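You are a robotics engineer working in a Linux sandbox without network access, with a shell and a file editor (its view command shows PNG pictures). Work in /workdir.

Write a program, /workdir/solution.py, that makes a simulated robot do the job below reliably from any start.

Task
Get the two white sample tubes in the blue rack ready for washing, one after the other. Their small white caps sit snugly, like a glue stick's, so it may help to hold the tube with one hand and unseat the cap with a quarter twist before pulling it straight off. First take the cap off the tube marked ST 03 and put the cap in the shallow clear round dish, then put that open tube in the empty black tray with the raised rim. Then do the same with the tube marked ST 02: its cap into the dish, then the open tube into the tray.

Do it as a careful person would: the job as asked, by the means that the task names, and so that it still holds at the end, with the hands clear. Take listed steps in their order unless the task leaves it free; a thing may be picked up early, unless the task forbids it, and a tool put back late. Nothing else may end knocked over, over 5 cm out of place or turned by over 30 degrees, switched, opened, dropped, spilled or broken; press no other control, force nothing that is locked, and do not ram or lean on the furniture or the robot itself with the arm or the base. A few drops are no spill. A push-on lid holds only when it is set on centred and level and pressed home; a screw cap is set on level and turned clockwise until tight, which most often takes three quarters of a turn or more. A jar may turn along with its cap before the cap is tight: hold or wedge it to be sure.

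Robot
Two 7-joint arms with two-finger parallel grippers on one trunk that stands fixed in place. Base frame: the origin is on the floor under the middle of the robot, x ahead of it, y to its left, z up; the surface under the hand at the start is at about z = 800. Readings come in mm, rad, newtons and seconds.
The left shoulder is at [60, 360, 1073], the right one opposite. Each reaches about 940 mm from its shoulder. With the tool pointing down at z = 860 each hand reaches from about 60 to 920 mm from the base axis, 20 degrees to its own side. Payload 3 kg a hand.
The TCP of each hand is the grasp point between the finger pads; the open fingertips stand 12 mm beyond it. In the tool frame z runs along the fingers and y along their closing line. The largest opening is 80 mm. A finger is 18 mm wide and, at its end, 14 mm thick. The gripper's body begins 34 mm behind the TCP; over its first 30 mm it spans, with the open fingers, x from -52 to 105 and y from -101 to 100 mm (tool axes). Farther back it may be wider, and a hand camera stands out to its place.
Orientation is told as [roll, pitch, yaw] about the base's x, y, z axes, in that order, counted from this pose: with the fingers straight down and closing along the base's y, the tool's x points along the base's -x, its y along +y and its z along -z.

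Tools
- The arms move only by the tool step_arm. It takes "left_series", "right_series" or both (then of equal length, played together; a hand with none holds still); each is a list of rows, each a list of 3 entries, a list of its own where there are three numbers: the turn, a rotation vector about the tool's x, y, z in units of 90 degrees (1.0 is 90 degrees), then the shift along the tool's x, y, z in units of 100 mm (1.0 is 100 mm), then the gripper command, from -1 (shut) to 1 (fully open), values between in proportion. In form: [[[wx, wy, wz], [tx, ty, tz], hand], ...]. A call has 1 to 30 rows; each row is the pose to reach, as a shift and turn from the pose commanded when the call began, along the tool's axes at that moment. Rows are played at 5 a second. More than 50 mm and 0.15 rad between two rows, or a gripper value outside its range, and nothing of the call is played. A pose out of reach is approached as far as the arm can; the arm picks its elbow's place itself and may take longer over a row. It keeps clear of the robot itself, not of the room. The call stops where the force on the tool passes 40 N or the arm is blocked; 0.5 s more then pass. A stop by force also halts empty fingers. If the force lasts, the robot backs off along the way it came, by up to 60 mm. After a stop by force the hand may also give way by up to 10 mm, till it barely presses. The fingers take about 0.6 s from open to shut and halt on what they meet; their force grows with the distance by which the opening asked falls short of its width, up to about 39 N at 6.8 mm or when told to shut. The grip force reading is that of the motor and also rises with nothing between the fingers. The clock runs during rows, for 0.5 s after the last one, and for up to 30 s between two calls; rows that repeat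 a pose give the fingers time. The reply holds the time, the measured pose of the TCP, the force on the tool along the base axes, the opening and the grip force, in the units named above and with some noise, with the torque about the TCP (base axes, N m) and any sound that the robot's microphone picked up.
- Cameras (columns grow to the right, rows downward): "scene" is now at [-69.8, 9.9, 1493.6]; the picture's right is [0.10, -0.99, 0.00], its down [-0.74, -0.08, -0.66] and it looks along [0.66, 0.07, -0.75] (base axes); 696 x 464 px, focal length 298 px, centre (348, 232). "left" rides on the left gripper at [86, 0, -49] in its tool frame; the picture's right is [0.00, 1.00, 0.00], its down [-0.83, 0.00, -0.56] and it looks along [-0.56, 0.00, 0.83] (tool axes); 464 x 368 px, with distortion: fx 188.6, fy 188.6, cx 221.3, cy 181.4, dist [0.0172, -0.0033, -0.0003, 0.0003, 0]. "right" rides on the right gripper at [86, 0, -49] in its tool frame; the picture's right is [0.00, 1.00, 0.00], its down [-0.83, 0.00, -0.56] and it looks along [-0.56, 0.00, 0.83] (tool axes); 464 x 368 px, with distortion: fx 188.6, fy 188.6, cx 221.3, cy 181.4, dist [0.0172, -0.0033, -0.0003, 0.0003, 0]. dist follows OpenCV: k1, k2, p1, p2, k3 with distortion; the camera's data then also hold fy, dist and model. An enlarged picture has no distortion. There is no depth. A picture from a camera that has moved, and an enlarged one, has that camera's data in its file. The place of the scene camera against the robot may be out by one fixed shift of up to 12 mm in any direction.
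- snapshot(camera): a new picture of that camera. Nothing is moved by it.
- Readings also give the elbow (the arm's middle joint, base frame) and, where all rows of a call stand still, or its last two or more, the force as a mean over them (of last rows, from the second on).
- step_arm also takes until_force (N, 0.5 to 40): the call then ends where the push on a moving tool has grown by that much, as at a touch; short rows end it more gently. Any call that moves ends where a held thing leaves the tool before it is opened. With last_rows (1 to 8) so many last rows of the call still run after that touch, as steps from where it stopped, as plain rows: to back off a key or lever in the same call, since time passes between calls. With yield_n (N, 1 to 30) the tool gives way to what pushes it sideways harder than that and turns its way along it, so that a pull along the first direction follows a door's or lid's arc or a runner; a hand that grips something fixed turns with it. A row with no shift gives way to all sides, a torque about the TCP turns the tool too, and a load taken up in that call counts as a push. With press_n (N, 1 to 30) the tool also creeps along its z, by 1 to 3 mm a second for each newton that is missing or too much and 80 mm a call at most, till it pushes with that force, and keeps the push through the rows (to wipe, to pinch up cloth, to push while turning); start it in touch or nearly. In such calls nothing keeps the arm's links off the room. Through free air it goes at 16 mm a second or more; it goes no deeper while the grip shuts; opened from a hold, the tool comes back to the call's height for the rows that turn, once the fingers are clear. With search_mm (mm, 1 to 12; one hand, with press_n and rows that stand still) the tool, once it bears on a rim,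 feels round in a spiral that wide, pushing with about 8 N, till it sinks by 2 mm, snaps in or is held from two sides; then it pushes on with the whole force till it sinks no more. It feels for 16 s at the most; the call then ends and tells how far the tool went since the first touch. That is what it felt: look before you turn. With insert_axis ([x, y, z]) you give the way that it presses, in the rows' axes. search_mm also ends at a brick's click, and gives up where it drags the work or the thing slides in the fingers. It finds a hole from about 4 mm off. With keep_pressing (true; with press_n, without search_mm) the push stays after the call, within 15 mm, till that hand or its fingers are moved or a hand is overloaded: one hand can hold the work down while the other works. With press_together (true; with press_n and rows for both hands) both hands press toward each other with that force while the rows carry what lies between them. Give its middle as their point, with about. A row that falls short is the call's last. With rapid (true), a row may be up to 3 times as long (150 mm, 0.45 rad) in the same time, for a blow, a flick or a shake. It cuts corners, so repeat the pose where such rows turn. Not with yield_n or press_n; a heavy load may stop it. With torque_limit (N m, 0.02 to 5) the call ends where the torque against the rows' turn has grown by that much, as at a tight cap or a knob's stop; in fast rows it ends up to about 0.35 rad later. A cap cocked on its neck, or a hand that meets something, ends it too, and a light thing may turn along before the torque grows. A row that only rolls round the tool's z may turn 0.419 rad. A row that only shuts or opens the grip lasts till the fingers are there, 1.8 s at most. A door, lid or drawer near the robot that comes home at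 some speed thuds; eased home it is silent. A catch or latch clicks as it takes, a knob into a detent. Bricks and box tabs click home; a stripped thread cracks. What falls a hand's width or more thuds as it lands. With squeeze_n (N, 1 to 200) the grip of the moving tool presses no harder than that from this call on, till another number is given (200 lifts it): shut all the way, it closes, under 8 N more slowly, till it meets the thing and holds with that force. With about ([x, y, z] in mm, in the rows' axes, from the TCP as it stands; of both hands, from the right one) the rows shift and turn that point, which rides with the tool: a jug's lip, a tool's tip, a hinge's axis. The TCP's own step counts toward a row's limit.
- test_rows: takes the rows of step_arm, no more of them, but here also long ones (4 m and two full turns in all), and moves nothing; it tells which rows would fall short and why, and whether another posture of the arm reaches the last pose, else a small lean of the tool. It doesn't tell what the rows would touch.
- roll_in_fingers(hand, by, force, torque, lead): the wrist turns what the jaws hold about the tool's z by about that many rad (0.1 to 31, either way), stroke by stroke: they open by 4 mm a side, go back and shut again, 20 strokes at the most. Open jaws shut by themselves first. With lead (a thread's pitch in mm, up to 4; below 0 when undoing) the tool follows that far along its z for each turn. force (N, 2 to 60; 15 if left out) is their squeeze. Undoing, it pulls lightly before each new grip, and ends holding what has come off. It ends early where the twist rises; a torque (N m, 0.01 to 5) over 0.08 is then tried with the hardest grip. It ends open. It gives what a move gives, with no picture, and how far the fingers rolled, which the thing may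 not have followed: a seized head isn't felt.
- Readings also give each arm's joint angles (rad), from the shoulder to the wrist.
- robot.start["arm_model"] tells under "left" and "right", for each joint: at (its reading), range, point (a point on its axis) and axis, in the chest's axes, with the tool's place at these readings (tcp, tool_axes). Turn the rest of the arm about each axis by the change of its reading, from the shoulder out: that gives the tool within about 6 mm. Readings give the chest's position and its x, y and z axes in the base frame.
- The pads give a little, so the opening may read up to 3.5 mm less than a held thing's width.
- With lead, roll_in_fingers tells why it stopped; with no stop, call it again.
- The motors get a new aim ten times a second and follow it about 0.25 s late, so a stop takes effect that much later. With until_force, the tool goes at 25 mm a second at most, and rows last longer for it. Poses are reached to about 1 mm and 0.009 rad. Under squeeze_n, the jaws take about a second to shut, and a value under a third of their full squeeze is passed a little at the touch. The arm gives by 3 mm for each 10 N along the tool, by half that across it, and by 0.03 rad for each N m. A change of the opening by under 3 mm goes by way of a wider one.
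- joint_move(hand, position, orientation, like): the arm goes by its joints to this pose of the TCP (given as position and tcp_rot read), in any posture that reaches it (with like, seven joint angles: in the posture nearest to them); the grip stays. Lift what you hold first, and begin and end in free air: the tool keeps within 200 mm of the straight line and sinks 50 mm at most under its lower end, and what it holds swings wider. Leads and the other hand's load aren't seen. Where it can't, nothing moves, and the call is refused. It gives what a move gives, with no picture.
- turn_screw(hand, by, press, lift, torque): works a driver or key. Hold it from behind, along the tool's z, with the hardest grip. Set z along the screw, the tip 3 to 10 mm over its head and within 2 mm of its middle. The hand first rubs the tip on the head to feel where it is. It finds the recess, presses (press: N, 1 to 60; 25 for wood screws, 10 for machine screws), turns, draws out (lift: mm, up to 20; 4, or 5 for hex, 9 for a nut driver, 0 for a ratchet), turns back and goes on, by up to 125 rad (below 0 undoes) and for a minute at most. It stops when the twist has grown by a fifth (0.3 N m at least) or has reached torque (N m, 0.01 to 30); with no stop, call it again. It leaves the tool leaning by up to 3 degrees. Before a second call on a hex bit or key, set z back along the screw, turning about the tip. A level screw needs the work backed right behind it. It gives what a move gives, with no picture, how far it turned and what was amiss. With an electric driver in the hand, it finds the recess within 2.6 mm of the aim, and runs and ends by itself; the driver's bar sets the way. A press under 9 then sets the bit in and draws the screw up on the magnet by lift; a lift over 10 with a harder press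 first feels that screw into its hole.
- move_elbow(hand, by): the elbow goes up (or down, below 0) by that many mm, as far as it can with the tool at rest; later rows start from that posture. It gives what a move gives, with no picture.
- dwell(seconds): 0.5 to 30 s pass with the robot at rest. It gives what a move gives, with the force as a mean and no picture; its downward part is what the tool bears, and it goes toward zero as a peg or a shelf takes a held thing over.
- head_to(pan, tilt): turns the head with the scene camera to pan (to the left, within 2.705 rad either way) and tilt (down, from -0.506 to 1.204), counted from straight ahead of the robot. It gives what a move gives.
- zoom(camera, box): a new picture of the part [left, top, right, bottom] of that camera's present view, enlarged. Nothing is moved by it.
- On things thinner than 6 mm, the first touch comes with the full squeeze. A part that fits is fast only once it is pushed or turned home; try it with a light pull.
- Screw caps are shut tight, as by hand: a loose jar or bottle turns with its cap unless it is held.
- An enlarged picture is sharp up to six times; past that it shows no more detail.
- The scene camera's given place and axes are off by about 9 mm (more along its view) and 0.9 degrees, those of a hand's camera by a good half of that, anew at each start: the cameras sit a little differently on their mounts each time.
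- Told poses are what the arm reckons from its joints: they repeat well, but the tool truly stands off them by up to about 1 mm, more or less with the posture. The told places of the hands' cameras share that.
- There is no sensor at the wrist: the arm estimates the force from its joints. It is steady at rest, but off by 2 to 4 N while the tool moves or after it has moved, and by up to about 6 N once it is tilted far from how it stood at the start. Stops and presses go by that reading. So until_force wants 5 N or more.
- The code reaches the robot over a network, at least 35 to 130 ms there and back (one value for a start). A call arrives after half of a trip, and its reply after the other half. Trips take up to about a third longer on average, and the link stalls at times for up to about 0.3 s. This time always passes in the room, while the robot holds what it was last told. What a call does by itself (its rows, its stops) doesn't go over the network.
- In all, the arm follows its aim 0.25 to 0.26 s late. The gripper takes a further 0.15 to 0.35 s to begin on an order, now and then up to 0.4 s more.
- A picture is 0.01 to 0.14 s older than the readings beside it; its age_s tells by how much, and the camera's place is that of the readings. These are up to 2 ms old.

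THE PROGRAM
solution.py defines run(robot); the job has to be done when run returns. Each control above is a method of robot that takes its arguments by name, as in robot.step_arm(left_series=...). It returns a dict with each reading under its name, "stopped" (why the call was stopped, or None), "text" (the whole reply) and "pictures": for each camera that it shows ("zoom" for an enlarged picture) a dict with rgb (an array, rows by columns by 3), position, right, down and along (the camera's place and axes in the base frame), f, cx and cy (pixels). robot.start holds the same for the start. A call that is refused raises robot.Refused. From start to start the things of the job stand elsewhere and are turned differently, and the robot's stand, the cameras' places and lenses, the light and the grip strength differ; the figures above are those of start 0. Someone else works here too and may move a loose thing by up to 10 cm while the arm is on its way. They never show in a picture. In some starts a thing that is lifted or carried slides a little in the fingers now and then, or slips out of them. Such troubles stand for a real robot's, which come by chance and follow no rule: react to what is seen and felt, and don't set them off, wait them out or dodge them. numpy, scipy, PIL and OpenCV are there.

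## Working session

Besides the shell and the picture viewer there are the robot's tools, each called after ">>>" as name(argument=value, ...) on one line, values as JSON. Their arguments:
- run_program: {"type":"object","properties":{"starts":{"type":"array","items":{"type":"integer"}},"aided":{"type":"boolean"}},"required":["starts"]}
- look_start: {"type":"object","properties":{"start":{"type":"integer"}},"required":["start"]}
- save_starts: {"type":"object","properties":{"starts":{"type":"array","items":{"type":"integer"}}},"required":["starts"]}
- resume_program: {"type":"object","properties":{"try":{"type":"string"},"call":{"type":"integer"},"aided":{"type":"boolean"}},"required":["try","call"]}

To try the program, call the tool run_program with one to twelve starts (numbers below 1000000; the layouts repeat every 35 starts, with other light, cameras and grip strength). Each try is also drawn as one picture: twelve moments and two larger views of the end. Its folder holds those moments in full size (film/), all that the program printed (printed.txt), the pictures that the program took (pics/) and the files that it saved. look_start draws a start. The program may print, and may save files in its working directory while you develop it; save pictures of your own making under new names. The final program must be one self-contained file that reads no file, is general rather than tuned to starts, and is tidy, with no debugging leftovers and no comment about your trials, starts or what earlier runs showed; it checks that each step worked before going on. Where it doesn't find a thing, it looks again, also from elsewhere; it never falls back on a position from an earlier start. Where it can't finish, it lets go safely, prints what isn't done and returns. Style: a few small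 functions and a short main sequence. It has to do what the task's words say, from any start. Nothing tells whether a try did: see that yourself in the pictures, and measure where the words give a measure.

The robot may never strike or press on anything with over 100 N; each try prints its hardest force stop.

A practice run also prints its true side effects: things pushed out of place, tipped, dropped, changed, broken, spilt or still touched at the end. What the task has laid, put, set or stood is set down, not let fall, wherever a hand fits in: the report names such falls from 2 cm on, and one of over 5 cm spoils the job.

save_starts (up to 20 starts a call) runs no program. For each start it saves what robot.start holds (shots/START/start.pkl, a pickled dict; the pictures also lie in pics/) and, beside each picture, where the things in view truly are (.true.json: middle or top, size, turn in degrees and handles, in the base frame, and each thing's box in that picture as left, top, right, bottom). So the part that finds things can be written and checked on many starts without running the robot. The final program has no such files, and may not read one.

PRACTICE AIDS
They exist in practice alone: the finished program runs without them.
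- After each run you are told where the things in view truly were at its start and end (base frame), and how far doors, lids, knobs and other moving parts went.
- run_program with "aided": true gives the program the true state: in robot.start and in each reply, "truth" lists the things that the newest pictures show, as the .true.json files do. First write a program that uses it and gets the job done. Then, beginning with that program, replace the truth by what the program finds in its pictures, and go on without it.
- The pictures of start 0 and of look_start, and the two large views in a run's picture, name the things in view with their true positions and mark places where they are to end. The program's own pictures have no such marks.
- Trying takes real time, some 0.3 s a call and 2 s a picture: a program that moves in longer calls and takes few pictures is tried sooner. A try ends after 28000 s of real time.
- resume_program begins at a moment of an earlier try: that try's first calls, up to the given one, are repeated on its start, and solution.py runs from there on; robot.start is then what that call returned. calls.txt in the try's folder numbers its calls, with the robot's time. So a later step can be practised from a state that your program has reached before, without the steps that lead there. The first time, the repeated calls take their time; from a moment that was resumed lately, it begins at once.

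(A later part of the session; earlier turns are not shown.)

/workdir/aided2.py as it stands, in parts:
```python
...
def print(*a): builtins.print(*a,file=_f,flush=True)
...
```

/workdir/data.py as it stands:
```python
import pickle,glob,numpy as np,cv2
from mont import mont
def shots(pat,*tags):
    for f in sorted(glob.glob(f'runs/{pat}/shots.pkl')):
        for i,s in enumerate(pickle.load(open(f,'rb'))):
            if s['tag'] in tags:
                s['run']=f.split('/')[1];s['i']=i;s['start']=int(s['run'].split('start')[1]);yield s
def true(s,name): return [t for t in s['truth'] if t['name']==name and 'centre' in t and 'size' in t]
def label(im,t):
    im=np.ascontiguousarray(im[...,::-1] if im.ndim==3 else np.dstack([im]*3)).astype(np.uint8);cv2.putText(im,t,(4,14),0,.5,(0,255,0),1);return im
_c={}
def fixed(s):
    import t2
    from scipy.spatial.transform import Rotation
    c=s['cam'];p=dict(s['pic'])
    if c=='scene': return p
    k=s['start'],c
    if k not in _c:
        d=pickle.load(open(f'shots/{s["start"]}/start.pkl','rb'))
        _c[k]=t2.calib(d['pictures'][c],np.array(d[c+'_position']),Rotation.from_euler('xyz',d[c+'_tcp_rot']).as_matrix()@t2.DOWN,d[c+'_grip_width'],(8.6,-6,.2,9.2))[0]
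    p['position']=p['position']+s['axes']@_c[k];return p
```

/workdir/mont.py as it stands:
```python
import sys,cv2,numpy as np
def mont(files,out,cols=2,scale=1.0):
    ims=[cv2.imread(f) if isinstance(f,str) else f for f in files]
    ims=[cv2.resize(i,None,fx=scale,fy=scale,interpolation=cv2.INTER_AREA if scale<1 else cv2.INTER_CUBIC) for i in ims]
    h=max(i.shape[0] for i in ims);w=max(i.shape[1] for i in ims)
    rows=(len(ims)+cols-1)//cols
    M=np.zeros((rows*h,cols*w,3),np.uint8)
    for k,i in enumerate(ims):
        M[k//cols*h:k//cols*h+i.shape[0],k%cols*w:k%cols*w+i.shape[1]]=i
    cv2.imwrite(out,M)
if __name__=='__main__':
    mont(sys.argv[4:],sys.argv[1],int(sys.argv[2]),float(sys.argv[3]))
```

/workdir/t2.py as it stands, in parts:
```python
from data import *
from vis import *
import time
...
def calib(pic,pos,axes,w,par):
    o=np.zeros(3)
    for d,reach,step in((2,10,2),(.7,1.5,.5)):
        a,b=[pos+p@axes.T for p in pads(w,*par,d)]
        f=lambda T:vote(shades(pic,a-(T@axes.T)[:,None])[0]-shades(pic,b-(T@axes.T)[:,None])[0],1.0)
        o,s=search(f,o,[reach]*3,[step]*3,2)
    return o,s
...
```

View /workdir/v/a.png

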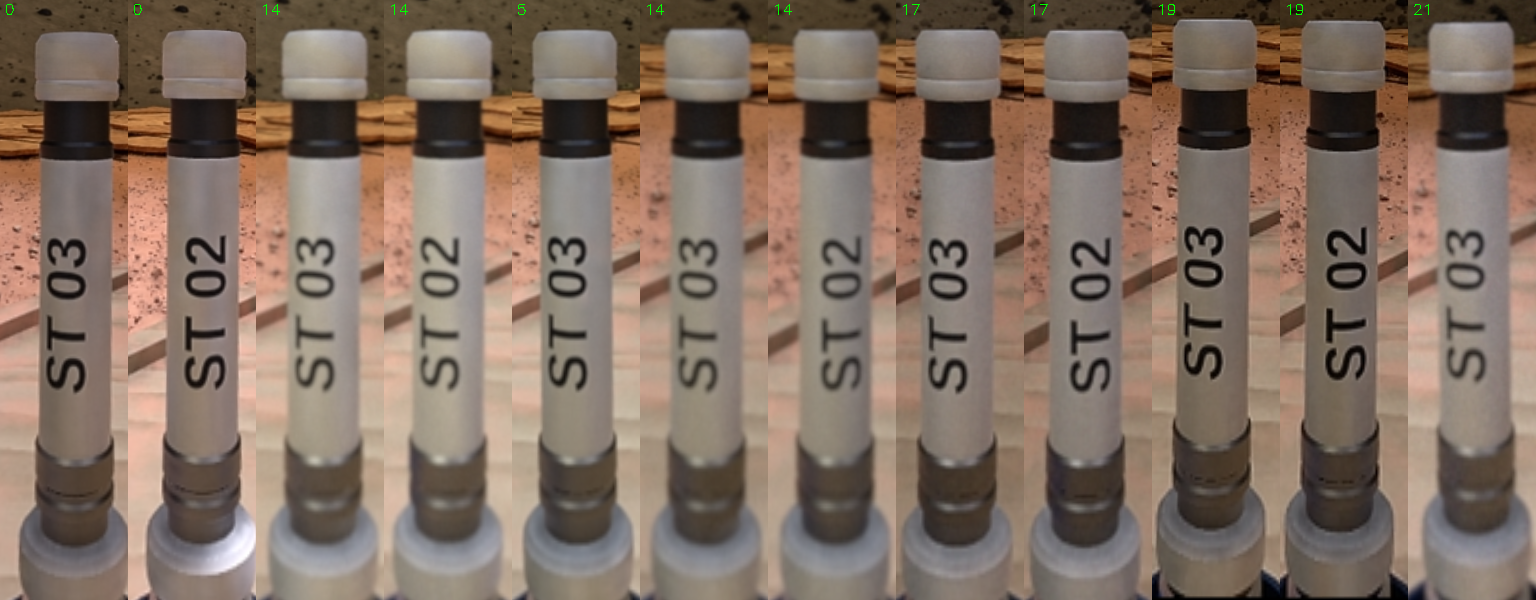

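```bash
cd /workdir && cat > vis.py <<'E'
import cv2
import numpy as np
from scipy import ndimage
from scipy.spatial.transform import Rotation

UP = np.array([0.0, 0.0, 1.0])
BENCH = 800.0


def grid(*axes):
    return np.stack(np.meshgrid(*axes, indexing="ij"), -1).astype(float)


def points(*axes):
    return grid(*axes).reshape(-1, len(axes))


def unit(vectors):
    return vectors / np.linalg.norm(vectors, axis=-1, keepdims=True)


def heading(angles):
    return np.stack([np.cos(angles), np.sin(angles), 0 * angles], -1)


def pixels(pic, spots):
    ray = spots - pic["position"]
    depth = np.maximum(ray @ pic["along"], 1e-3)
    x, y = ray @ pic["right"] / depth, ray @ pic["down"] / depth
    k1, k2 = pic.get("dist", (0, 0))[:2]
    r2 = np.minimum(x * x + y * y, 4)
    scale = pic["f"] * (1 + k1 * r2 + k2 * r2 * r2)
    return x * scale + pic["cx"], y * scale + pic["cy"]


def layered(pic):
    """Adds log-scale layers: 'light' is brightness, 'white' is high where bright and colourless."""
    log = np.log(cv2.GaussianBlur(np.float32(pic["rgb"]), (0, 0), 0.6) + 8)
    return dict(pic, light=log.mean(2), white=log.min(2) - 1.5 * np.ptp(log, axis=2), blue=log[..., 2] - log[..., 0])


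def sample(pic, layer, spots):
    u, v = pixels(pic, spots)
    return ndimage.map_coordinates(pic[layer], [v - 0.5, u - 0.5], order=1, cval=np.nan)


def contrast(pic, layer, high, low, enough):
    step = sample(pic, layer, high) - sample(pic, layer, low)
    return np.nan_to_num(np.tanh(step / enough)).mean(-1)


def search(score, middle, reach, step, rounds=4):
    """Coarse-to-fine search for the parameters that score best."""
    reach, step = np.array(reach, float), np.array(step, float)
    for _ in range(rounds):
        trials = middle + points(*[np.arange(-r, r + s / 2, s) for r, s in zip(reach, step)])
        scores = score(trials, step[0])
        middle, reach, step = trials[scores.argmax()], np.minimum(reach, 2 * step), step / 2
    return middle, scores.max()


def mirrored(spots):
    return np.r_[spots, spots * [1, -1, 1]]


def tube_score(pic, middles, axes, blur):
    """How well tubes with these middles and foot-to-mouth axes match the picture, from -1 to 1."""
    gap = max(blur, 1.2)
    middles, axes = middles[:, None], np.broadcast_to(axes, middles.shape)[:, None]
    across = unit(np.cross(axes, pic["position"] - middles))
    facing = np.cross(across, axes)
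    frames = np.concatenate([axes, across, facing], 1)
    arc = np.array([[0, -5, 7.5], [0, 0, 9], [0, 5, 7.5]])
    scores = []
    for height, white_side in ((67.7, -1), (82, 1), (-9, 1)):
        edge = middles + (arc + [height, 0, 0]) @ frames
        scores.append(contrast(pic, "light", edge + white_side * gap * axes, edge - white_side * gap * axes, 0.8))
    for side in (-1, 1):
        edge = middles + points(np.arange(0, 65, 8), [9 * side], [0]) @ frames
        scores.append(contrast(pic, "white", edge - side * gap * across, edge + side * gap * across, 0.8))
    return np.mean(scores, 0)
E
sed -i 's/^from vis import \*/from vis0 import */' t2.py; cat > vis0.py <<'E'
from vis import *
def shades(pic, spots):
    if 'light' not in pic: pic.update(layered(pic))
    return [sample(pic,'light',spots)]
def vote(step, unit):
    return np.nan_to_num(np.tanh(step / unit)).mean(-1)
def search(score, middle, reach, step, rounds=3):
    reach, step = np.array(reach, float), np.array(step, float)
    for _ in range(rounds):
        trials = middle + points(*[np.arange(-r, r + s / 2, s) for r, s in zip(reach, step)])
        scores = score(trials)
        middle, reach, step = trials[scores.argmax()], np.minimum(reach, 1.5 * step), step / 2
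    return middle, scores.max()
E
sed -i 's/(2,10,2)/(2,14,2)/' t2.py
cat > t5.py <<'E'
from data import *
from vis import *
import time
np.set_printoptions(precision=1,suppress=True,linewidth=200)
for tag in('pre','prez','pre2','at'):
  E=[]
  for s in shots('0*',tag):
    if s['cam']!='left':continue
    p=layered(fixed(s))
    t=min([np.array(t['centre']) for t in true(s,'sample tube')],key=lambda c:abs(c[1]-s['pos'][1])+abs(c[2]-903))
    t0=time.time()
    g=t+[7,-9,0] if tag!='at' else t+[2,1,0]
    m,sc=search(lambda T,b:tube_score(p,T,UP,b),g,[40,30,4] if tag!='at' else [8,8,4],[4,4,4])
    E.append([s['start'],*(m-t),sc*100,(time.time()-t0)*100])
  E=np.array(E);print(tag,len(E),'mean',E.mean(0),'sd',E.std(0),'min',E.min(0),'max',E.max(0))
  if tag in('prez','at'): print(E[:,:4].T)
E
python t5.py
```

```text
pre 19 mean [10.7 -0.8 -1.1  0.4 52.9  1.6] sd [7.1 1.7 1.4 1.  4.9 0.2] min [ 0.  -3.  -4.  -1.5 45.4  1.4] max [21.   4.5  1.5  2.5 65.3  2.3]
prez 19 mean [10.7  0.2 -0.8  0.3 58.1  1.5] sd [7.1 3.1 1.5 0.8 5.7 0.1] min [ 0.  -3.  -5.5 -1.5 50.5  1.3] max [21.   8.5  1.   2.  72.4  1.6]
[[ 0.   0.  14.  14.   5.  14.  14.  17.  17.  19.  19.  21.  21.   3.   3.   5.   5.   6.   6. ]
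 [ 6.   0.5 -1.5 -1.5 -1.  -1.5 -1.5 -3.  -2.   8.5  2.   0.  -1.  -1.   0.5 -2.  -1.5  6.  -2. ]
 [-5.5 -3.  -0.5  0.   0.5 -0.5 -1.   1.   1.  -1.5  0.5  0.  -1.  -0.5 -2.   0.5 -0.5 -2.  -1.5]
 [-1.   0.5  0.5  0.5  0.5  0.   0.   0.5  0.   0.5  1.5  2.   1.5  0.  -0.5  1.   0.5 -1.5  0. ]]
pre2 18 mean [11.  -0.2 -1.5  0.2 59.2  1.4] sd [7.2 2.1 1.5 0.9 3.7 0.1] min [ 0.  -3.  -5.  -1.  52.9  1.3] max [21.   6.   1.5  2.  67.7  1.6]
at 14 mean [12.1  2.8 -0.5 -0.4 41.6  1.2] sd [ 6.8  6.4  1.5  1.7 10.5  0.1] min [ 3.  -2.  -3.  -4.5 31.6  1. ] max [21.  18.5  3.   2.  64.3  1.3]
[[14.  14.  17.  17.  19.  19.  21.  21.   3.   3.   5.   5.   6.   6. ]
 [-1.  -1.  -1.  -0.5 18.5 -2.   0.  -0.5  0.  -1.5  4.5  2.  17.   4.5]
 [ 0.  -0.5 -0.5 -0.5  0.  -0.5 -2.5  0.  -3.  -1.  -2.  -1.5  3.   1.5]
 [ 0.5  0.5  0.  -0.5 -4.5 -0.5  0.5  2.   0.   0.5 -0.5  0.5 -4.   0. ]]
```

```bash
cd /workdir && cat > t6.py <<'E'
from data import *
from vis import *
np.set_printoptions(precision=1,suppress=True,linewidth=200)
for tag in('pre','prez'):
  E=[];runs={}
  for s in shots('0*',tag):
    if s['cam']=='left': runs.setdefault(s['run'],[]).append(s)
  for r,S in runs.items():
    if len(S)<2: continue
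    P=[]
    for s in S[:2]:
        t=max([np.array(t['centre']) for t in true(s,'sample tube') if t['tilt']<10],key=lambda c:c[1])
        p=layered(fixed(s));p['position']=p['position']-t;P.append(p)
    m,sc=search(lambda T,b:sum(tube_score(p,T,UP,b) for p in P)/2,np.array([7,-9,0]),[40,30,4],[4,4,4],5)
    E.append([s['start'],*m,sc*100])
  E=np.array(E);print(tag,len(E),'mean',E.mean(0),'sd',E.std(0));print(E.T)
E
python t6.py
```

```text
pre 9 mean [11.  -1.  -1.2  0.4 52.4] sd [7.2 2.  1.1 0.8 5.4]
[[ 0.  14.  14.  17.  19.  21.   3.   5.   6. ]
 [-0.5 -1.2 -1.8 -2.2  4.2 -2.  -3.  -1.2 -1. ]
 [-3.5 -0.2 -1.   0.8 -0.8 -1.  -2.2 -0.8 -1.8]
 [ 0.2  0.2  0.2 -0.2  2.   1.8  0.5 -0.2 -0.5]
 [50.6 57.7 52.2 65.  51.2 50.3 48.2 50.7 45.9]]
prez 9 mean [11.  -0.8 -0.3  0.4 57.6] sd [7.2 1.  1.2 0.8 7. ]
[[ 0.  14.  14.  17.  19.  21.   3.   5.   6. ]
 [ 0.2 -0.5 -1.  -2.   0.8 -1.  -2.2 -1.2  0.2]
 [-2.5  0.  -0.8  0.8  1.  -0.8 -1.5 -0.5  1.8]
 [ 0.5  0.   0.   0.   2.2  1.5  0.2  0.  -0.5]
 [51.8 63.2 60.  73.1 51.4 57.7 53.6 58.3 49. ]]
```

```bash
cd /workdir && cat >> vis.py <<'E'


def digit_match(pic, tube, digit):
    """How well the last figure of a standing tube's label, which reads upward, matches this digit."""
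    turn, height = grid(np.arange(-1.2, 1.2, 0.25 / 9), np.arange(37, 53, 0.25)).transpose(2, 0, 1)
    toward = pic["position"] - tube
    surface = tube + 9 * heading(np.arctan2(toward[1], toward[0]) + turn) + height[..., None] * UP
    label = np.float32(np.nan_to_num(sample(pic, "light", surface)))
    ink = np.percentile(label, 90, axis=1, keepdims=True) - label
    figure = cv2.putText(np.zeros((120, 120), np.uint8), digit, (10, 100), FONT, 4, 255, TH)
    left, top, width, height = cv2.boundingRect(figure)
    figure = cv2.resize(figure[top:top + height, left:left + width], SZ, interpolation=cv2.INTER_AREA)
    DBG[:]=ink,figure
    return cv2.matchTemplate(np.float32(ink), np.float32(np.pad(figure, 3)), cv2.TM_CCOEFF_NORMED).max()
DBG=[];FONT=cv2.FONT_HERSHEY_COMPLEX;TH=9;SZ=(27,40)
E
cat > t7.py <<'E'
from data import *
import vis
from vis import *
np.set_printoptions(precision=2,suppress=True,linewidth=200)
D=[]
for s in shots('0*','prez','pre'):
    if s['cam']!='left':continue
    p=layered(fixed(s))
    T=sorted([np.array(t['centre']) for t in true(s,'sample tube') if t['tilt']<10],key=lambda c:-c[1])
    for t,d in zip(T,'23'):
        m,sc=search(lambda T,b:tube_score(p,T,UP,b),t,[0,8,4],[4,4,4]);D.append((p,m,d,s['tag']))
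for f,th,sz in[(0,11,(27,40)),(2,9,(27,40)),(4,7,(27,40)),(3,9,(28,43)),(3,7,(27,42)),(3,9,(27,40))]:
    vis.FONT,vis.TH,vis.SZ=f,th,sz;ims=[];R=[]
    for p,m,d,tag in D:
        a=digit_match(p,m,'3');f3=DBG[1];b=digit_match(p,m,'2');R.append([d=='3',tag=='prez',a,b]);ims.append(label(np.clip(255-DBG[0]*150,0,255),''))
    R=np.array(R)
    print(f,th,sz,*[(k,z,np.r_[(lambda q:[(q[:,2]-q[:,3]).min(),(q[:,2]-q[:,3]).max(),q[:,3-k].min()])(R[(R[:,0]==k)&(R[:,1]==z)])]) for z in(1,0) for k in(1,0)])
mont(ims+[label(255-f3,''),label(255-DBG[1],'')],'v/a.png',20,1)
E
python t7.py
```

```text
0 11 (27, 40) (1, 1, array([0.05, 0.36, 0.6 ], dtype=float32)) (0, 1, array([-0.43, -0.33,  0.81], dtype=float32)) (1, 0, array([0.14, 0.39, 0.63], dtype=float32)) (0, 0, array([-0.36, -0.26,  0.68], dtype=float32))
2 9 (27, 40) (1, 1, array([0.08, 0.45, 0.66], dtype=float32)) (0, 1, array([-0.43, -0.35,  0.77], dtype=float32)) (1, 0, array([0.16, 0.43, 0.69], dtype=float32)) (0, 0, array([-0.39, -0.28,  0.7 ], dtype=float32))
4 7 (27, 40) (1, 1, array([0.1 , 0.19, 0.43], dtype=float32)) (0, 1, array([-0.14, -0.06,  0.57], dtype=float32)) (1, 0, array([0.18, 0.23, 0.51], dtype=float32)) (0, 0, array([-0.16, -0.06,  0.48], dtype=float32))
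3 9 (28, 43) (1, 1, array([0.03, 0.15, 0.37], dtype=float32)) (0, 1, array([-0.17, -0.1 ,  0.62], dtype=float32)) (1, 0, array([0.08, 0.21, 0.37], dtype=float32)) (0, 0, array([-0.18, -0.11,  0.5 ], dtype=float32))
3 7 (27, 42) (1, 1, array([0.02, 0.15, 0.36], dtype=float32)) (0, 1, array([-0.16, -0.11,  0.6 ], dtype=float32)) (1, 0, array([0.11, 0.21, 0.39], dtype=float32)) (0, 0, array([-0.18, -0.11,  0.47], dtype=float32))
3 9 (27, 40) (1, 1, array([0.09, 0.18, 0.42], dtype=float32)) (0, 1, array([-0.13, -0.07,  0.57], dtype=float32)) (1, 0, array([0.17, 0.22, 0.51], dtype=float32)) (0, 0, array([-0.16, -0.09,  0.49], dtype=float32))
```

View /workdir/v/a.png

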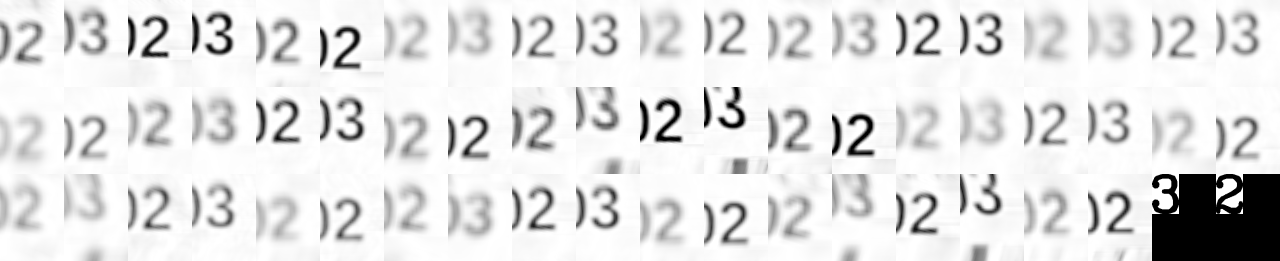

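```bash
cd /workdir && python - <<'E'
import re
s=open('vis.py').read()
s=s.replace("FONT, 4, 255, TH)","cv2.FONT_HERSHEY_DUPLEX, 4, 255, 9)").replace("SZ, inter","(27, 40), inter").replace("    DBG[:]=ink,figure\n","")
s=s[:s.index("DBG=[]")]
open('vis.py','w').write(s)
E
cat >> data.py <<'E'
def plan(p,c,half,step,z):
    import vis
    G=vis.grid(c[0]+np.arange(half,-half,-step),c[1]+np.arange(half,-half,-step),[z])[:,:,0]
    u,v=vis.pixels(p,G);return cv2.remap(p['rgb'],np.float32(u-.5),np.float32(v-.5),1)
E
cat > t8.py <<'E'
from data import *
ims=[]
for tag in('over','tile','dish','dishz','dish low','dish after'):
    seen=set();row=[]
    for s in list(shots('016*',tag))[::-1]:
        if not true(s,'petri dish') or s['run'] in seen or s['start'] in(1,2,13): continue
        seen.add(s['run'])
        row.append(label(plan(fixed(s),true(s,'petri dish')[0]['centre'],70,.7,814),f"{s['start']} {tag}"))
    ims+=(row+[row[0]*0]*7)[:7]
mont(ims,'v/a.png',7,1)
E
python t8.py
```

```text
(no output)
```

View /workdir/v/a.png

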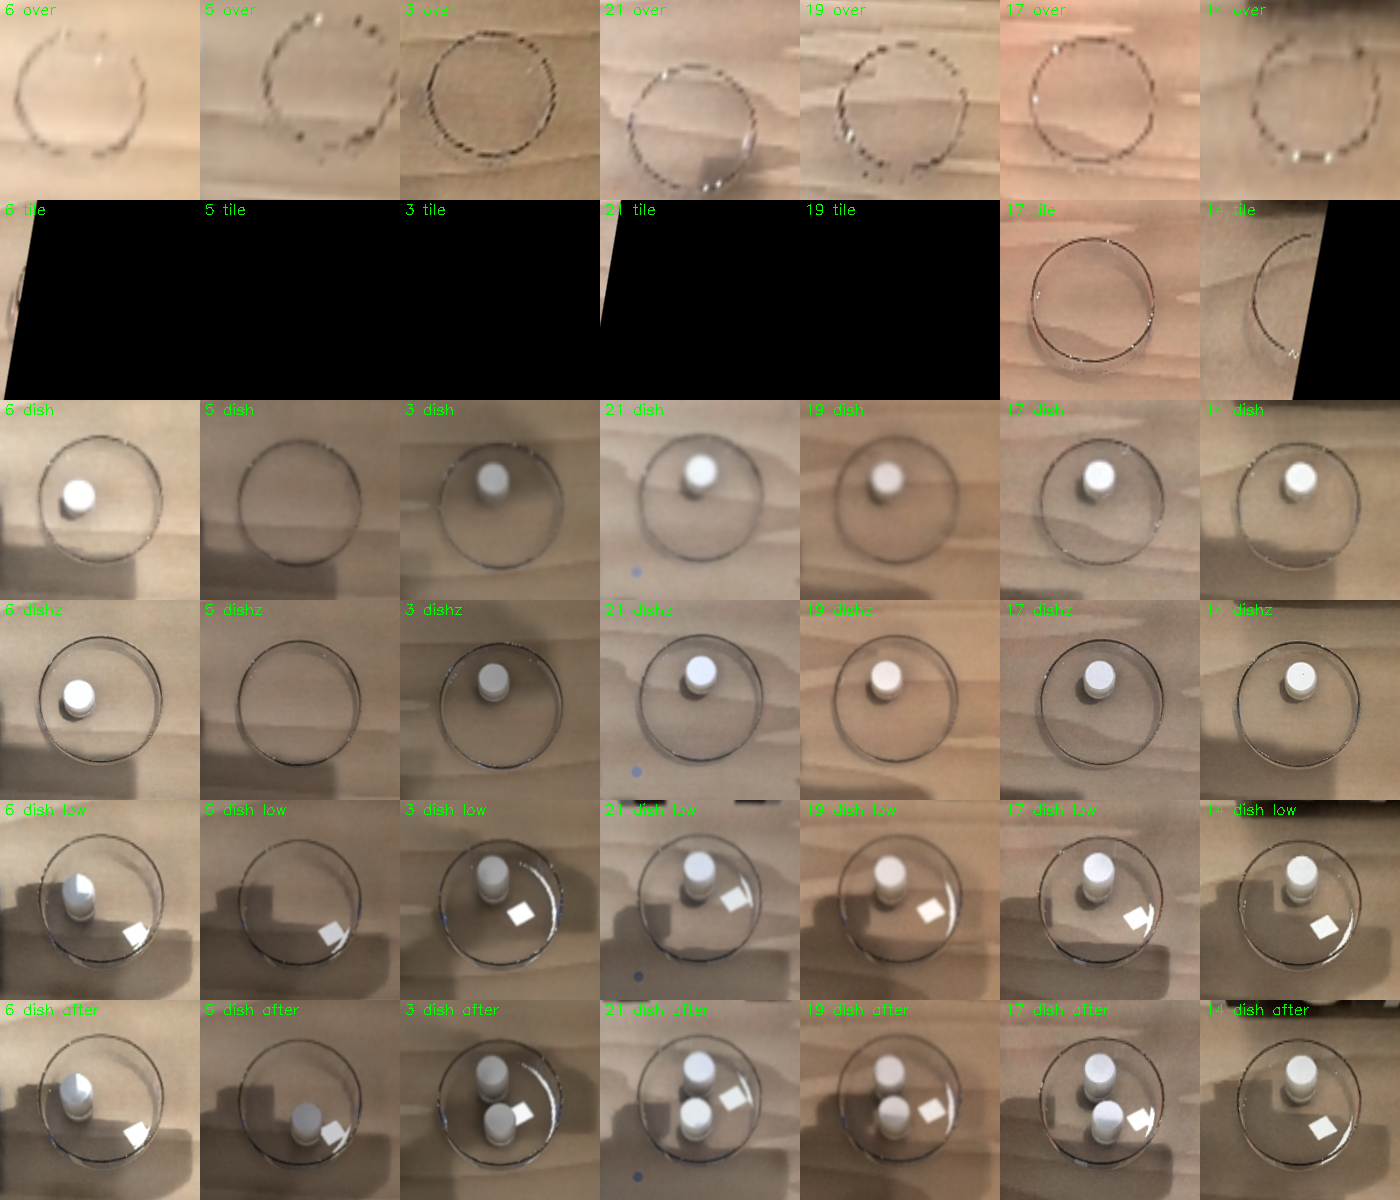

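```bash
cd /workdir && python - <<'E'
s=open('vis.py').read()
s=s.replace("scores = score(trials, step[0])","scores = np.concatenate([score(part, step[0]) for part in np.array_split(trials, len(trials) // 2000 + 1)])")
s+='''

def dish_score(pic, middles, blur):
    """The clear dish shows only by its rim, a thin dark ring."""
    gap, spokes = 2 + blur, heading(np.arange(32) * np.pi / 16)
    inner, rim, outer = [sample(pic, "light", middles[:, None] + r * spokes) for r in (43.3 - gap, 43.3, 43.3 + gap)]
    return np.nan_to_num(np.clip((np.minimum(inner, outer) - rim) / 0.15, 0, 1)).mean(1)


def cap_score(pic, middles, blur):
    """A cap is a white spot of its own size, whichever way it lies."""
    spokes = heading(np.arange(16) * np.pi / 8) @ [pic["right"], pic["down"], pic["along"]]
    sight = unit(middles - pic["position"])[:, None]
    spokes = unit(np.cross(spokes, sight))
    inside = np.concatenate([sample(pic, "white", middles[:, None] + r * spokes) for r in (4, 8.5)], 1)
    outside = sample(pic, "white", middles[:, None] + 15.5 * spokes)
    return np.nan_to_num(np.sort(inside)[:, 2] - np.sort(outside)[:, 11])


def tray_score(pic, poses, blur):
    """The black tray is darker than the bench all round its outline; poses are x, y and heading."""
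    gap, steps = 2 + blur, np.linspace(-0.9, 0.9, 9)[:, None]
    middles, scores = np.c_[poses[:, :2], np.full(len(poses), BENCH)][:, None], []
    for side in range(4):
        out = heading(poses[:, 2] + side * np.pi / 2)[:, None]
        edge = middles + TRAY[side % 2] * out + TRAY[1 - side % 2] * steps * np.cross(UP, out)
        edge = edge + 25 * UP * (((pic["position"] - edge) * out).sum(-1, keepdims=True) < 0)
        scores.append(contrast(pic, "red", edge + gap * out, edge - gap * out, 1.0))
    return np.mean(scores, 0)
TRAY=(115,80)
'''
s=s.replace("blue=log[..., 2] - log[..., 0])","red=log[...,0],blue=log[..., 2] - log[..., 0])")
open('vis.py','w').write(s)
E
cat > t9.py <<'E'
from data import *
from vis import *
import time
np.set_printoptions(precision=1,suppress=True,linewidth=220)
for tag in('over','over2','tile','dish','dishz','dish low','dish after'):
  E=[];F=[]
  for s in shots('016*',tag):
    if not true(s,'petri dish') and tag!='tile': continue
    p=layered(fixed(s));t0=time.time()
    t=np.array(true(s,'petri dish')[0]['centre'])+[0,0,7] if true(s,'petri dish') else np.zeros(3)
    if s['cam']=='scene': g,R=np.array([570,-100,814]),[280,500,0]
    else: g,R=t+[11,-7,0],[130,130,0]
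    m,sc=search(lambda T,b:dish_score(p,T,b),g,R,[2.5,2.5,1],3)
    dt=time.time()-t0
    _,s2=search(lambda T,b:dish_score(p,T,b)*(np.linalg.norm(T-t,axis=1)>60),g,R,[2.5,2.5,1],3)
    E.append([s['start'],*(m-t)[:2],sc*100,s2*100,dt])
  E=np.array(E);print(tag,len(E));print(E.T.round().astype(int)[:5],E[:,5].mean())
E
python t9.py
```

```text
over 10
[[   1   13   14   17   19    2   21    3    5    6]
 [  17   -8  -64    0   -5  -10  -20    4   -5    3]
 [ -14    9 -218    5   -2   -3    6    6  310   14]
 [  31   14   15   25   29   21   18   62   15   11]
 [  20   17   15   19   12   12   12   18   15   11]] 0.4242668390274048
over2 14
[[  14   14   17   17   19   19   21   21    3    3    5    5    6    6]
 [   3  -47    0    0   -5   -5  -20  -20    4    4   11   -6  -54 -211]
 [ -11 -303    5    5   -3   -3    5    6    6    6  -21  300  396  335]
 [  18   15   23   23   30   31   24   31   60   60   12   18   11   13]
 [  11   15   18   18   17   16   12   12   19   17   12   18   11   13]] 0.4258788653782436
tile 20
[[   1    1   13   13   14   14   17   17   19   19    2    2   21   21    3    3    5    5    6    6]
 [  18  171   -7   -7    3    3    0    0   -5  158  -10  189  -20  192    4  142   11  -31    4 -142]
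 [ -14  582   10    8  -11  -11    6    5   -3  636   -3  586    5  485    6  789  -21  501   14  500]
 [  85   29   64   67   87   38   40   89   97   38   82   20   84   22   97   35   46   25   71   19]
 [  20   29   18   23   18   25   14   23   15   38   16   20   21   22   31   35   20   25   14   19]] 0.4381882071495056
dish 14
[[14 14 17 17 19 19 21 21  3  3  5  5  6  6]
 [-3 -4 -2 -2  0  0  0  1 -4 -4 -2 -3 -1  0]
 [ 2  2 -1 -1  3  4 -1  0 -1  0  1  1  1  0]
 [58 48 59 67 27 35 43 38 46 47 54 56 65 64]
 [17 14 16 13 11  8  8 12 16 12 14 13 14 16]] 0.05833995342254639
dishz 14
[[14 14 17 17 19 19 21 21  3  3  5  5  6  6]
 [-3 -3 -2 -1  2  1  2  2 -3 -4 -2 -3 -1  1]
 [ 2  2 -1 -1  3  4 -1 -1 -1  0  1  0  1  0]
 [69 85 74 84 61 79 73 78 82 82 67 76 91 82]
 [17 21 23 18 19 17  7 13 20 14 19 23 30 27]] 0.05837615898677281
dish low 14
[[14 14 17 17 19 19 21 21  3  3  5  5  6  6]
 [-1 -2  0  0  2  1  2  2 -2 -2 -2 -2 -1  1]
 [ 0  0  0  0  1  0  0  0 -1 -1  0  0  1 -1]
 [82 88 83 92 63 79 69 81 80 75 67 86 87 77]
 [22 21 20 19 16 14 10 15 20 15 17 17 19 23]] 0.056080801146371026
dish after 14
[[14 14 17 17 19 19 21 21  3  3  5  5  6  6]
 [-1 -2  0  0  2  1  1  1 -2 -2 -2 -2  0  1]
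 [ 0  0  0 -1  1  1  0  1  0  0  1  0  1  0]
 [82 91 86 91 71 73 81 80 84 77 76 84 90 81]
 [19 23 21 21 15 18 14 15 16 16 14 17 16 23]] 0.05776279313223703
```

```bash
cd /workdir && python - <<'E'
s=open('vis.py').read()
s=s[:s.index("def tray_score")]+'''def outline_score(pic, poses, blur, layer, size):
    """How well a box that stands out in this layer is outlined at these poses (x, y, heading)."""
    gap, steps = 2 + blur, np.linspace(-0.45, 0.45, 7)[:, None]
    middles, scores = np.c_[poses[:, :2], np.full(len(poses), BENCH)][:, None], []
    for side in range(4):
        out = heading(poses[:, 2] + side * np.pi / 2)[:, None]
        edge = middles + size[side % 2] / 2 * out + size[1 - side % 2] * steps * np.cross(UP, out)
        edge = edge + size[2] * UP * (((pic["position"] - edge) * out).sum(-1, keepdims=True) < 0)
        scores.append(contrast(pic, layer, edge - gap * out, edge + gap * out, 1.0))
    return np.mean(scores, 0)


def tray_score(pic, poses, blur):
    return outline_score(pic, poses, blur, "black", (230, 160, 25))


def rack_score(pic, poses, blur):
    return outline_score(pic, poses, blur, "blue", (270, 84, 8))
'''
s=s.replace("red=log[...,0],","black=-log.max(2)-np.ptp(log,axis=2),")
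s=s[:s.index("def dish_score")]+'''def dish_score(pic, middles, blur):
    """The clear dish shows only by its rim, a thin dark ring on an otherwise plain ground."""
    gap, spokes, rings = 2 + blur, heading(np.arange(32) * np.pi / 16), []
    for radius in (43.3, 53):
        inner, rim, outer = [sample(pic, "light", middles[:, None] + (radius + r) * spokes) for r in (-gap, 0, gap)]
        rings.append(np.nan_to_num(np.clip((np.minimum(inner, outer) - rim) / 0.12, 0, 1)).mean(1))
    return rings[0] - rings[1]


'''+s[s.index("def cap_score"):]
open('vis.py','w').write(s)
E
sed -i "s/for tag in('over','over2','tile','dish','dishz','dish low','dish after')/for tag in('tile','dishz','dish low')/" t9.py; python t9.py
cat > t10.py <<'E'
from data import *
from vis import *
import time,json
np.set_printoptions(precision=1,suppress=True,linewidth=220)
def starts():
    for k in range(25):
        d=pickle.load(open(f'shots/{k}/start.pkl','rb'))
        tr=json.load(open(glob.glob(f'shots/{k}/pics/*scene*.true.json')[0]))
        tr=tr if isinstance(tr,list) else tr['things']
        yield dict(pic=d['pictures']['scene'],cam='scene',truth=tr,start=k)
if __name__=='__main__':
 for name,f,dy in(('black tube tray',tray_score,90),('blue tube rack',rack_score,0)):
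  for tag in('start','over','over2')+(('tray','tray low','tray after') if dy else ()):
    E=[]
    for s in (starts() if tag=='start' else shots('016*',tag)):
        if not true(s,name): continue
        T=true(s,name)[0];t=np.r_[T['centre'][:2],np.radians(T['yaw']+dy)]
        p=layered(fixed(s));t0=time.time()
        g,R=(np.array([570,0,0]),[300,600,1.6]) if s['cam']=='scene' else (t+[11,-7,.3],[120,120,1.6])
        m,sc=search(lambda T,b:f(p,T,b),g,R,[12,12,.15],4);dt=time.time()-t0
        _,s2=search(lambda T,b:f(p,T,b)*(np.linalg.norm((T-t)[:,:2],axis=1)>150),g,R,[12,12,.15],4)
        E.append([s['start'],*(m-t)[:2],(np.degrees(m-t)[2]+90)%180-90,sc*100,s2*100,dt])
    E=np.array(E);print(name,tag,len(E));print(E.T.round().astype(int)[:6],E[:,6].mean())
E
python t10.py
```

```text
tile 20
[[  1   1  13  13  14  14  17  17  19  19   2   2  21  21   3   3   5   5   6   6]
 [ 18  85  -7  -7   3   3   0   0  -4 132 -10 193 -20 192   4 144  11 -31   4  92]
 [-14 485  10   9 -11 -11   6   5  -2 553  -3  64   5 486   6 660 -21 500  14 432]
 [ 84  27  68  68  87  38  40  89  95  30  84  18  85  16  94  28  46  19  73  21]
 [ 19  27  18  24  14  18  16  17  18  30  16  18  15  16  24  28  19  19  16  21]] 0.78770010471344
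dishz 14
[[14 14 17 17 19 19 21 21  3  3  5  5  6  6]
 [-3 -3 -2 -1  2  1  2  2 -3 -3 -2 -3 -1  1]
 [ 2  2 -1 -1  3  4 -1 -1 -1  0  1  1  1  0]
 [71 87 77 86 63 84 77 80 82 83 71 79 92 83]
 [16 17 17 15 18 16 10 15 19 14 17 26 29 26]] 0.10619189058031354
dish low 14
[[14 14 17 17 19 19 21 21  3  3  5  5  6  6]
 [-1 -2  0  0  2  1  2  2 -2 -2 -2 -2 -1  1]
 [ 0  0  0  0  1  0  0  1 -1 -1  0  0  1 -1]
 [84 88 82 90 69 86 73 85 81 75 70 89 87 79]
 [23 19 16 20 15 16 16 12 20 13 23 22 19 22]] 0.10808759076254708
black tube tray start 23
[[  0   1   2   3   4   5   6   7   8  11  12  13  14  15  16  17  18  19  20  21  22  23  24]
 [-10  24  -8  -7   0  12  -2   4 -16   5  12  -8   4  -2 -27   0  -8   0  -2 -14   0  16   0]
 [  4  -8  -4  -2   6  -7  18   0   2   2   8   8 -18   0  -7   3  10   4 -19  12   4 -17  24]
 [  0   0   0   1   1  -1   1   0  -1  -2   0  -1   0  -1   0   1   0   0   0  -1   0   1   1]
 [ 58  73  64  65  80  65  74  70  63  75  75  62  55  57  54  68  57  69  53  63  79  68  70]
 [ 18  25  28  23  26  34  17  20  23  22  24  24  21  31  29  26  26  27  29  18  26  31  27]] 0.5655149584231169
black tube tray over 5
[[  1  13  14  17   3]
 [ 20  -7   0  -2  -6]
 [-14  10 -20   3  -2]
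 [  0  -1   0   1   1]
 [ 71  62  52  68  63]
 [ 21  26  23  24  22]] 0.6070143699645996
black tube tray over2 9
[[ 14  14  17  17  21   3   3   5   6]
 [  0   0  -2  -2 -18  -8  -6  10  -3]
 [-20 -20   3   3   7  -2  -3  -7  17]
 [  0   0   1   1   0   2   1  -1   1]
 [ 53  53  68  68  59  64  65  67  70]
 [ 24  23  24  24  18  20  23  18  17]] 0.601900683508979
black tube tray tray 14
[[  14   14   17   17   19   19   21   21    3    3    5    5    6    6]
 [   0    2  -72    2   -6   -1 -118   65   -1    0   16   18   23   53]
 [   2   -2   14    0    8   11   -8  -86    8    4  -91  -96  -54  -46]
 [   1    1   90    1    0    0   71   30   -1    1    2    1   88  -37]
 [  54   47   32   63   61   59   30   20   58   56   35   31   29   25]
 [  14   15   17   23   18   22   18   19   18   20   17   18   23   15]] 0.06471657752990723
black tube tray tray low 14
[[  14   14   17   17   19   19   21   21    3    3    5    5    6    6]
 [   5  -97  -49  -49    2    0   -1   92  -98  -68   -1   29    0    2]
 [  -1  -16   20   20    0   -1    4  -79  -92 -118    2 -133   -2  -76]
 [   0    1  -86  -86    1   -1    1  -18   17   85    1    6    1    0]
 [  48   39   38   34   65   62   54   27   27   24   55   31   53   36]
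 [  21   21   22   24   26   29   30   26   24   24   26   25   16   20]] 0.07080372742244176
black tube tray tray after 14
[[  14   14   17   17   19   19   21   21    3    3    5    5    6    6]
 [   2   -1    2    2   -1   -1   -1 -102   -1    0   -2   -1   -1    0]
 [   2   -1    2    2    6    6    5  -43    5    4    2    0    2    2]
 [   1    0    1    1   -1    0    1   68    1    1    2    1    2    1]
 [  61   66   69   71   80   80   61   24   66   63   74   71   78   74]
 [  15   17   22   23   19   18   15   22   15   20   13   12   24   14]] 0.06398820877075195
blue tube rack start 13
[[  0   3   4   5   6   8   9  12  13  16  17  20  22]
 [  2   2   8  20   8 -11  20  16  -4 -22   6   7   5]
 [  6   5   0 -14  17   2  -4   5   6  -6   6  -7   3]
 [  1   0  -1  -2   0   0  -1  -1  -2   0   0   1  -1]
 [ 40  47  45  43  39  44  46  48  34  39  42  39  47]
 [ 16  15  14  17  16  14  18  16  14  14  18  16  13]] 0.6024843179262601
blue tube rack over 0Traceback (most recent call last):
  File "/workdir/t10.py", line 23, in <module>
    E=np.array(E);print(name,tag,len(E));print(E.T.round().astype(int)[:6],E[:,6].mean())
                                                                           ~^^^^^
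IndexError: too many indices for array: array is 1-dimensional, but 2 were indexed
```

```bash
cd /workdir && python - <<'E'
from data import *
ims=[]
for r in(17,21,5):
    ims+=[label(s['pic']['rgb'],s['run']+s['tag']) for s in shots(f'016_start{r}','tray','tray low','tray after') if s['i']<30]
mont(ims,'v/a.png',3,.95)
E
```

```text
(no output)
```

View /workdir/v/a.png

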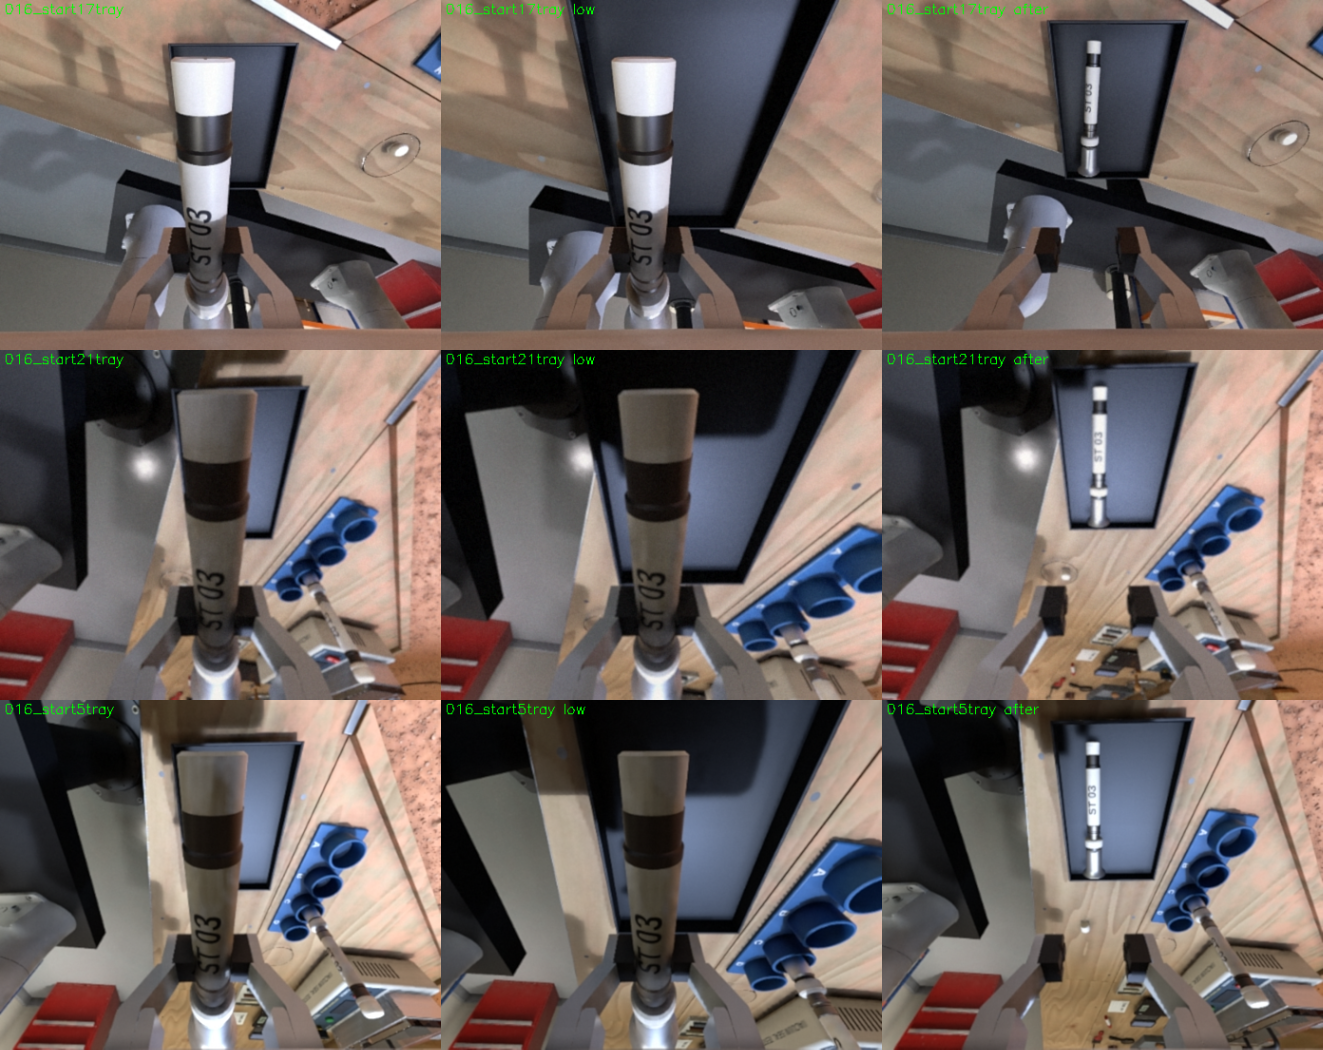

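```bash
cd /workdir && cat > t11.py <<'E'
from data import *
from vis import *
from t10 import starts
import time,sys
np.set_printoptions(precision=1,suppress=True,linewidth=220)
for lay in ('b-2*r','np.minimum(b-r,0)-r','2*np.minimum(b-r,0)-r'):
  print(lay)
  for tag in('start','tray','tray low','tray after'):
    E=[]
    for s in (starts() if tag=='start' else shots('016*',tag)):
        if not true(s,'black tube tray'): continue
        T=true(s,'black tube tray')[0];t=np.r_[T['centre'][:2],np.radians(T['yaw']+90)]
        p=layered(fixed(s));r,g,b=np.log(cv2.GaussianBlur(np.float32(p["rgb"]), (0, 0), 0.6) + 8).transpose(2,0,1);p['black']=eval(lay)
        if tag in('tray','tray low'):
            u,v=pixels(p,s['pos']+np.array([[-100,-15,0],[-100,15,0],[110,12,0],[110,-12,0]])@s['axes'].T)
            cv2.fillConvexPoly(p['black'],np.int32(np.c_[u,v]),np.nan)
        g,R=(np.array([570,0,0]),[300,600,1.6]) if s['cam']=='scene' else (t+[11,-7,.3],[120,120,1.6])
        st=[12,12,.15] if s['cam']=='scene' else [8,8,.1]
        m,sc=search(lambda T,b:tray_score(p,T,b*.6),g,R,st,4)
        _,s2=search(lambda T,b:tray_score(p,T,b*.6)*(np.linalg.norm((T-t)[:,:2],axis=1)>45),g,R,st,4)
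        E.append([s['start'],*(m-t)[:2],(np.degrees(m-t)[2]+90)%180-90,sc*100,s2*100])
    E=np.array(E);print(' ',tag,len(E),'err',np.hypot(E[:,1],E[:,2]).round(),'score min',E[:,4].min().round(),'margin min',(E[:,4]-E[:,5]).min().round(),'false max',E[:,5].max().round())
E
python t11.py
```

```text
b-2*r
  start 23 err [16. 25.  9.  6.  7. 14. 19.  6. 17.  6. 16. 13. 19.  3. 31.  3. 11.  3. 20. 18.  4. 23. 25.] score min 50.0 margin min 11.0 false max 43.0
  tray 14 err [  2.   5.   4.  51.   5.  37.   4. 109.   3.   4. 149.   2.   4.  50.] score min 25.0 margin min 0.0 false max 35.0
  tray low 14 err [  6.  12.   2.   5.   1.   0.   4. 157.   0.   2.   1.   1.   1.   2.] score min 25.0 margin min 0.0 false max 36.0
  tray after 14 err [1. 1. 2. 1. 5. 6. 4. 2. 3. 2. 1. 1. 1. 1.] score min 66.0 margin min 27.0 false max 48.0
np.minimum(b-r,0)-r
  start 23 err [16. 25.  9.  6.  7. 14. 19.  6. 17.  6. 15. 12. 19.  3. 31.  3. 12.  3. 20. 18.  4. 23. 25.] score min 49.0 margin min 11.0 false max 42.0
  tray 14 err [  2.   5.   4.  51.   5.   7.   4. 111.   3.   4.   4.   3.   6.  50.] score min 25.0 margin min 0.0 false max 34.0
  tray low 14 err [  6.  24.  49.   5.   1.   1.   4. 153.   0.   2.   1.   1.   1.   2.] score min 21.0 margin min 0.0 false max 35.0
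  tray after 14 err [1. 1. 2. 1. 5. 6. 4. 3. 3. 2. 1. 1. 1. 1.] score min 63.0 margin min 25.0 false max 45.0
2*np.minimum(b-r,0)-r
  start 23 err [16. 25.  9.  6.  7. 14. 19.  4. 17.  7. 16. 12. 17.  4. 31.  3. 11.  3. 19. 18.  4. 24. 25.] score min 51.0 margin min 11.0 false max 44.0
  tray 14 err [  2.   4.   4.  51.   5.  36.   4. 108.   3.   4.   4.   2.   4.  50.] score min 24.0 margin min -4.0 false max 34.0
  tray low 14 err [ 6. 24. 49.  5.  1.  0.  4.  4.  0.  2.  1.  1.  1.  2.] score min 35.0 margin min 0.0 false max 37.0
  tray after 14 err [0. 1. 2. 1. 5. 5. 4. 3. 3. 2. 1. 1. 1. 1.] score min 68.0 margin min 31.0 false max 46.0
```

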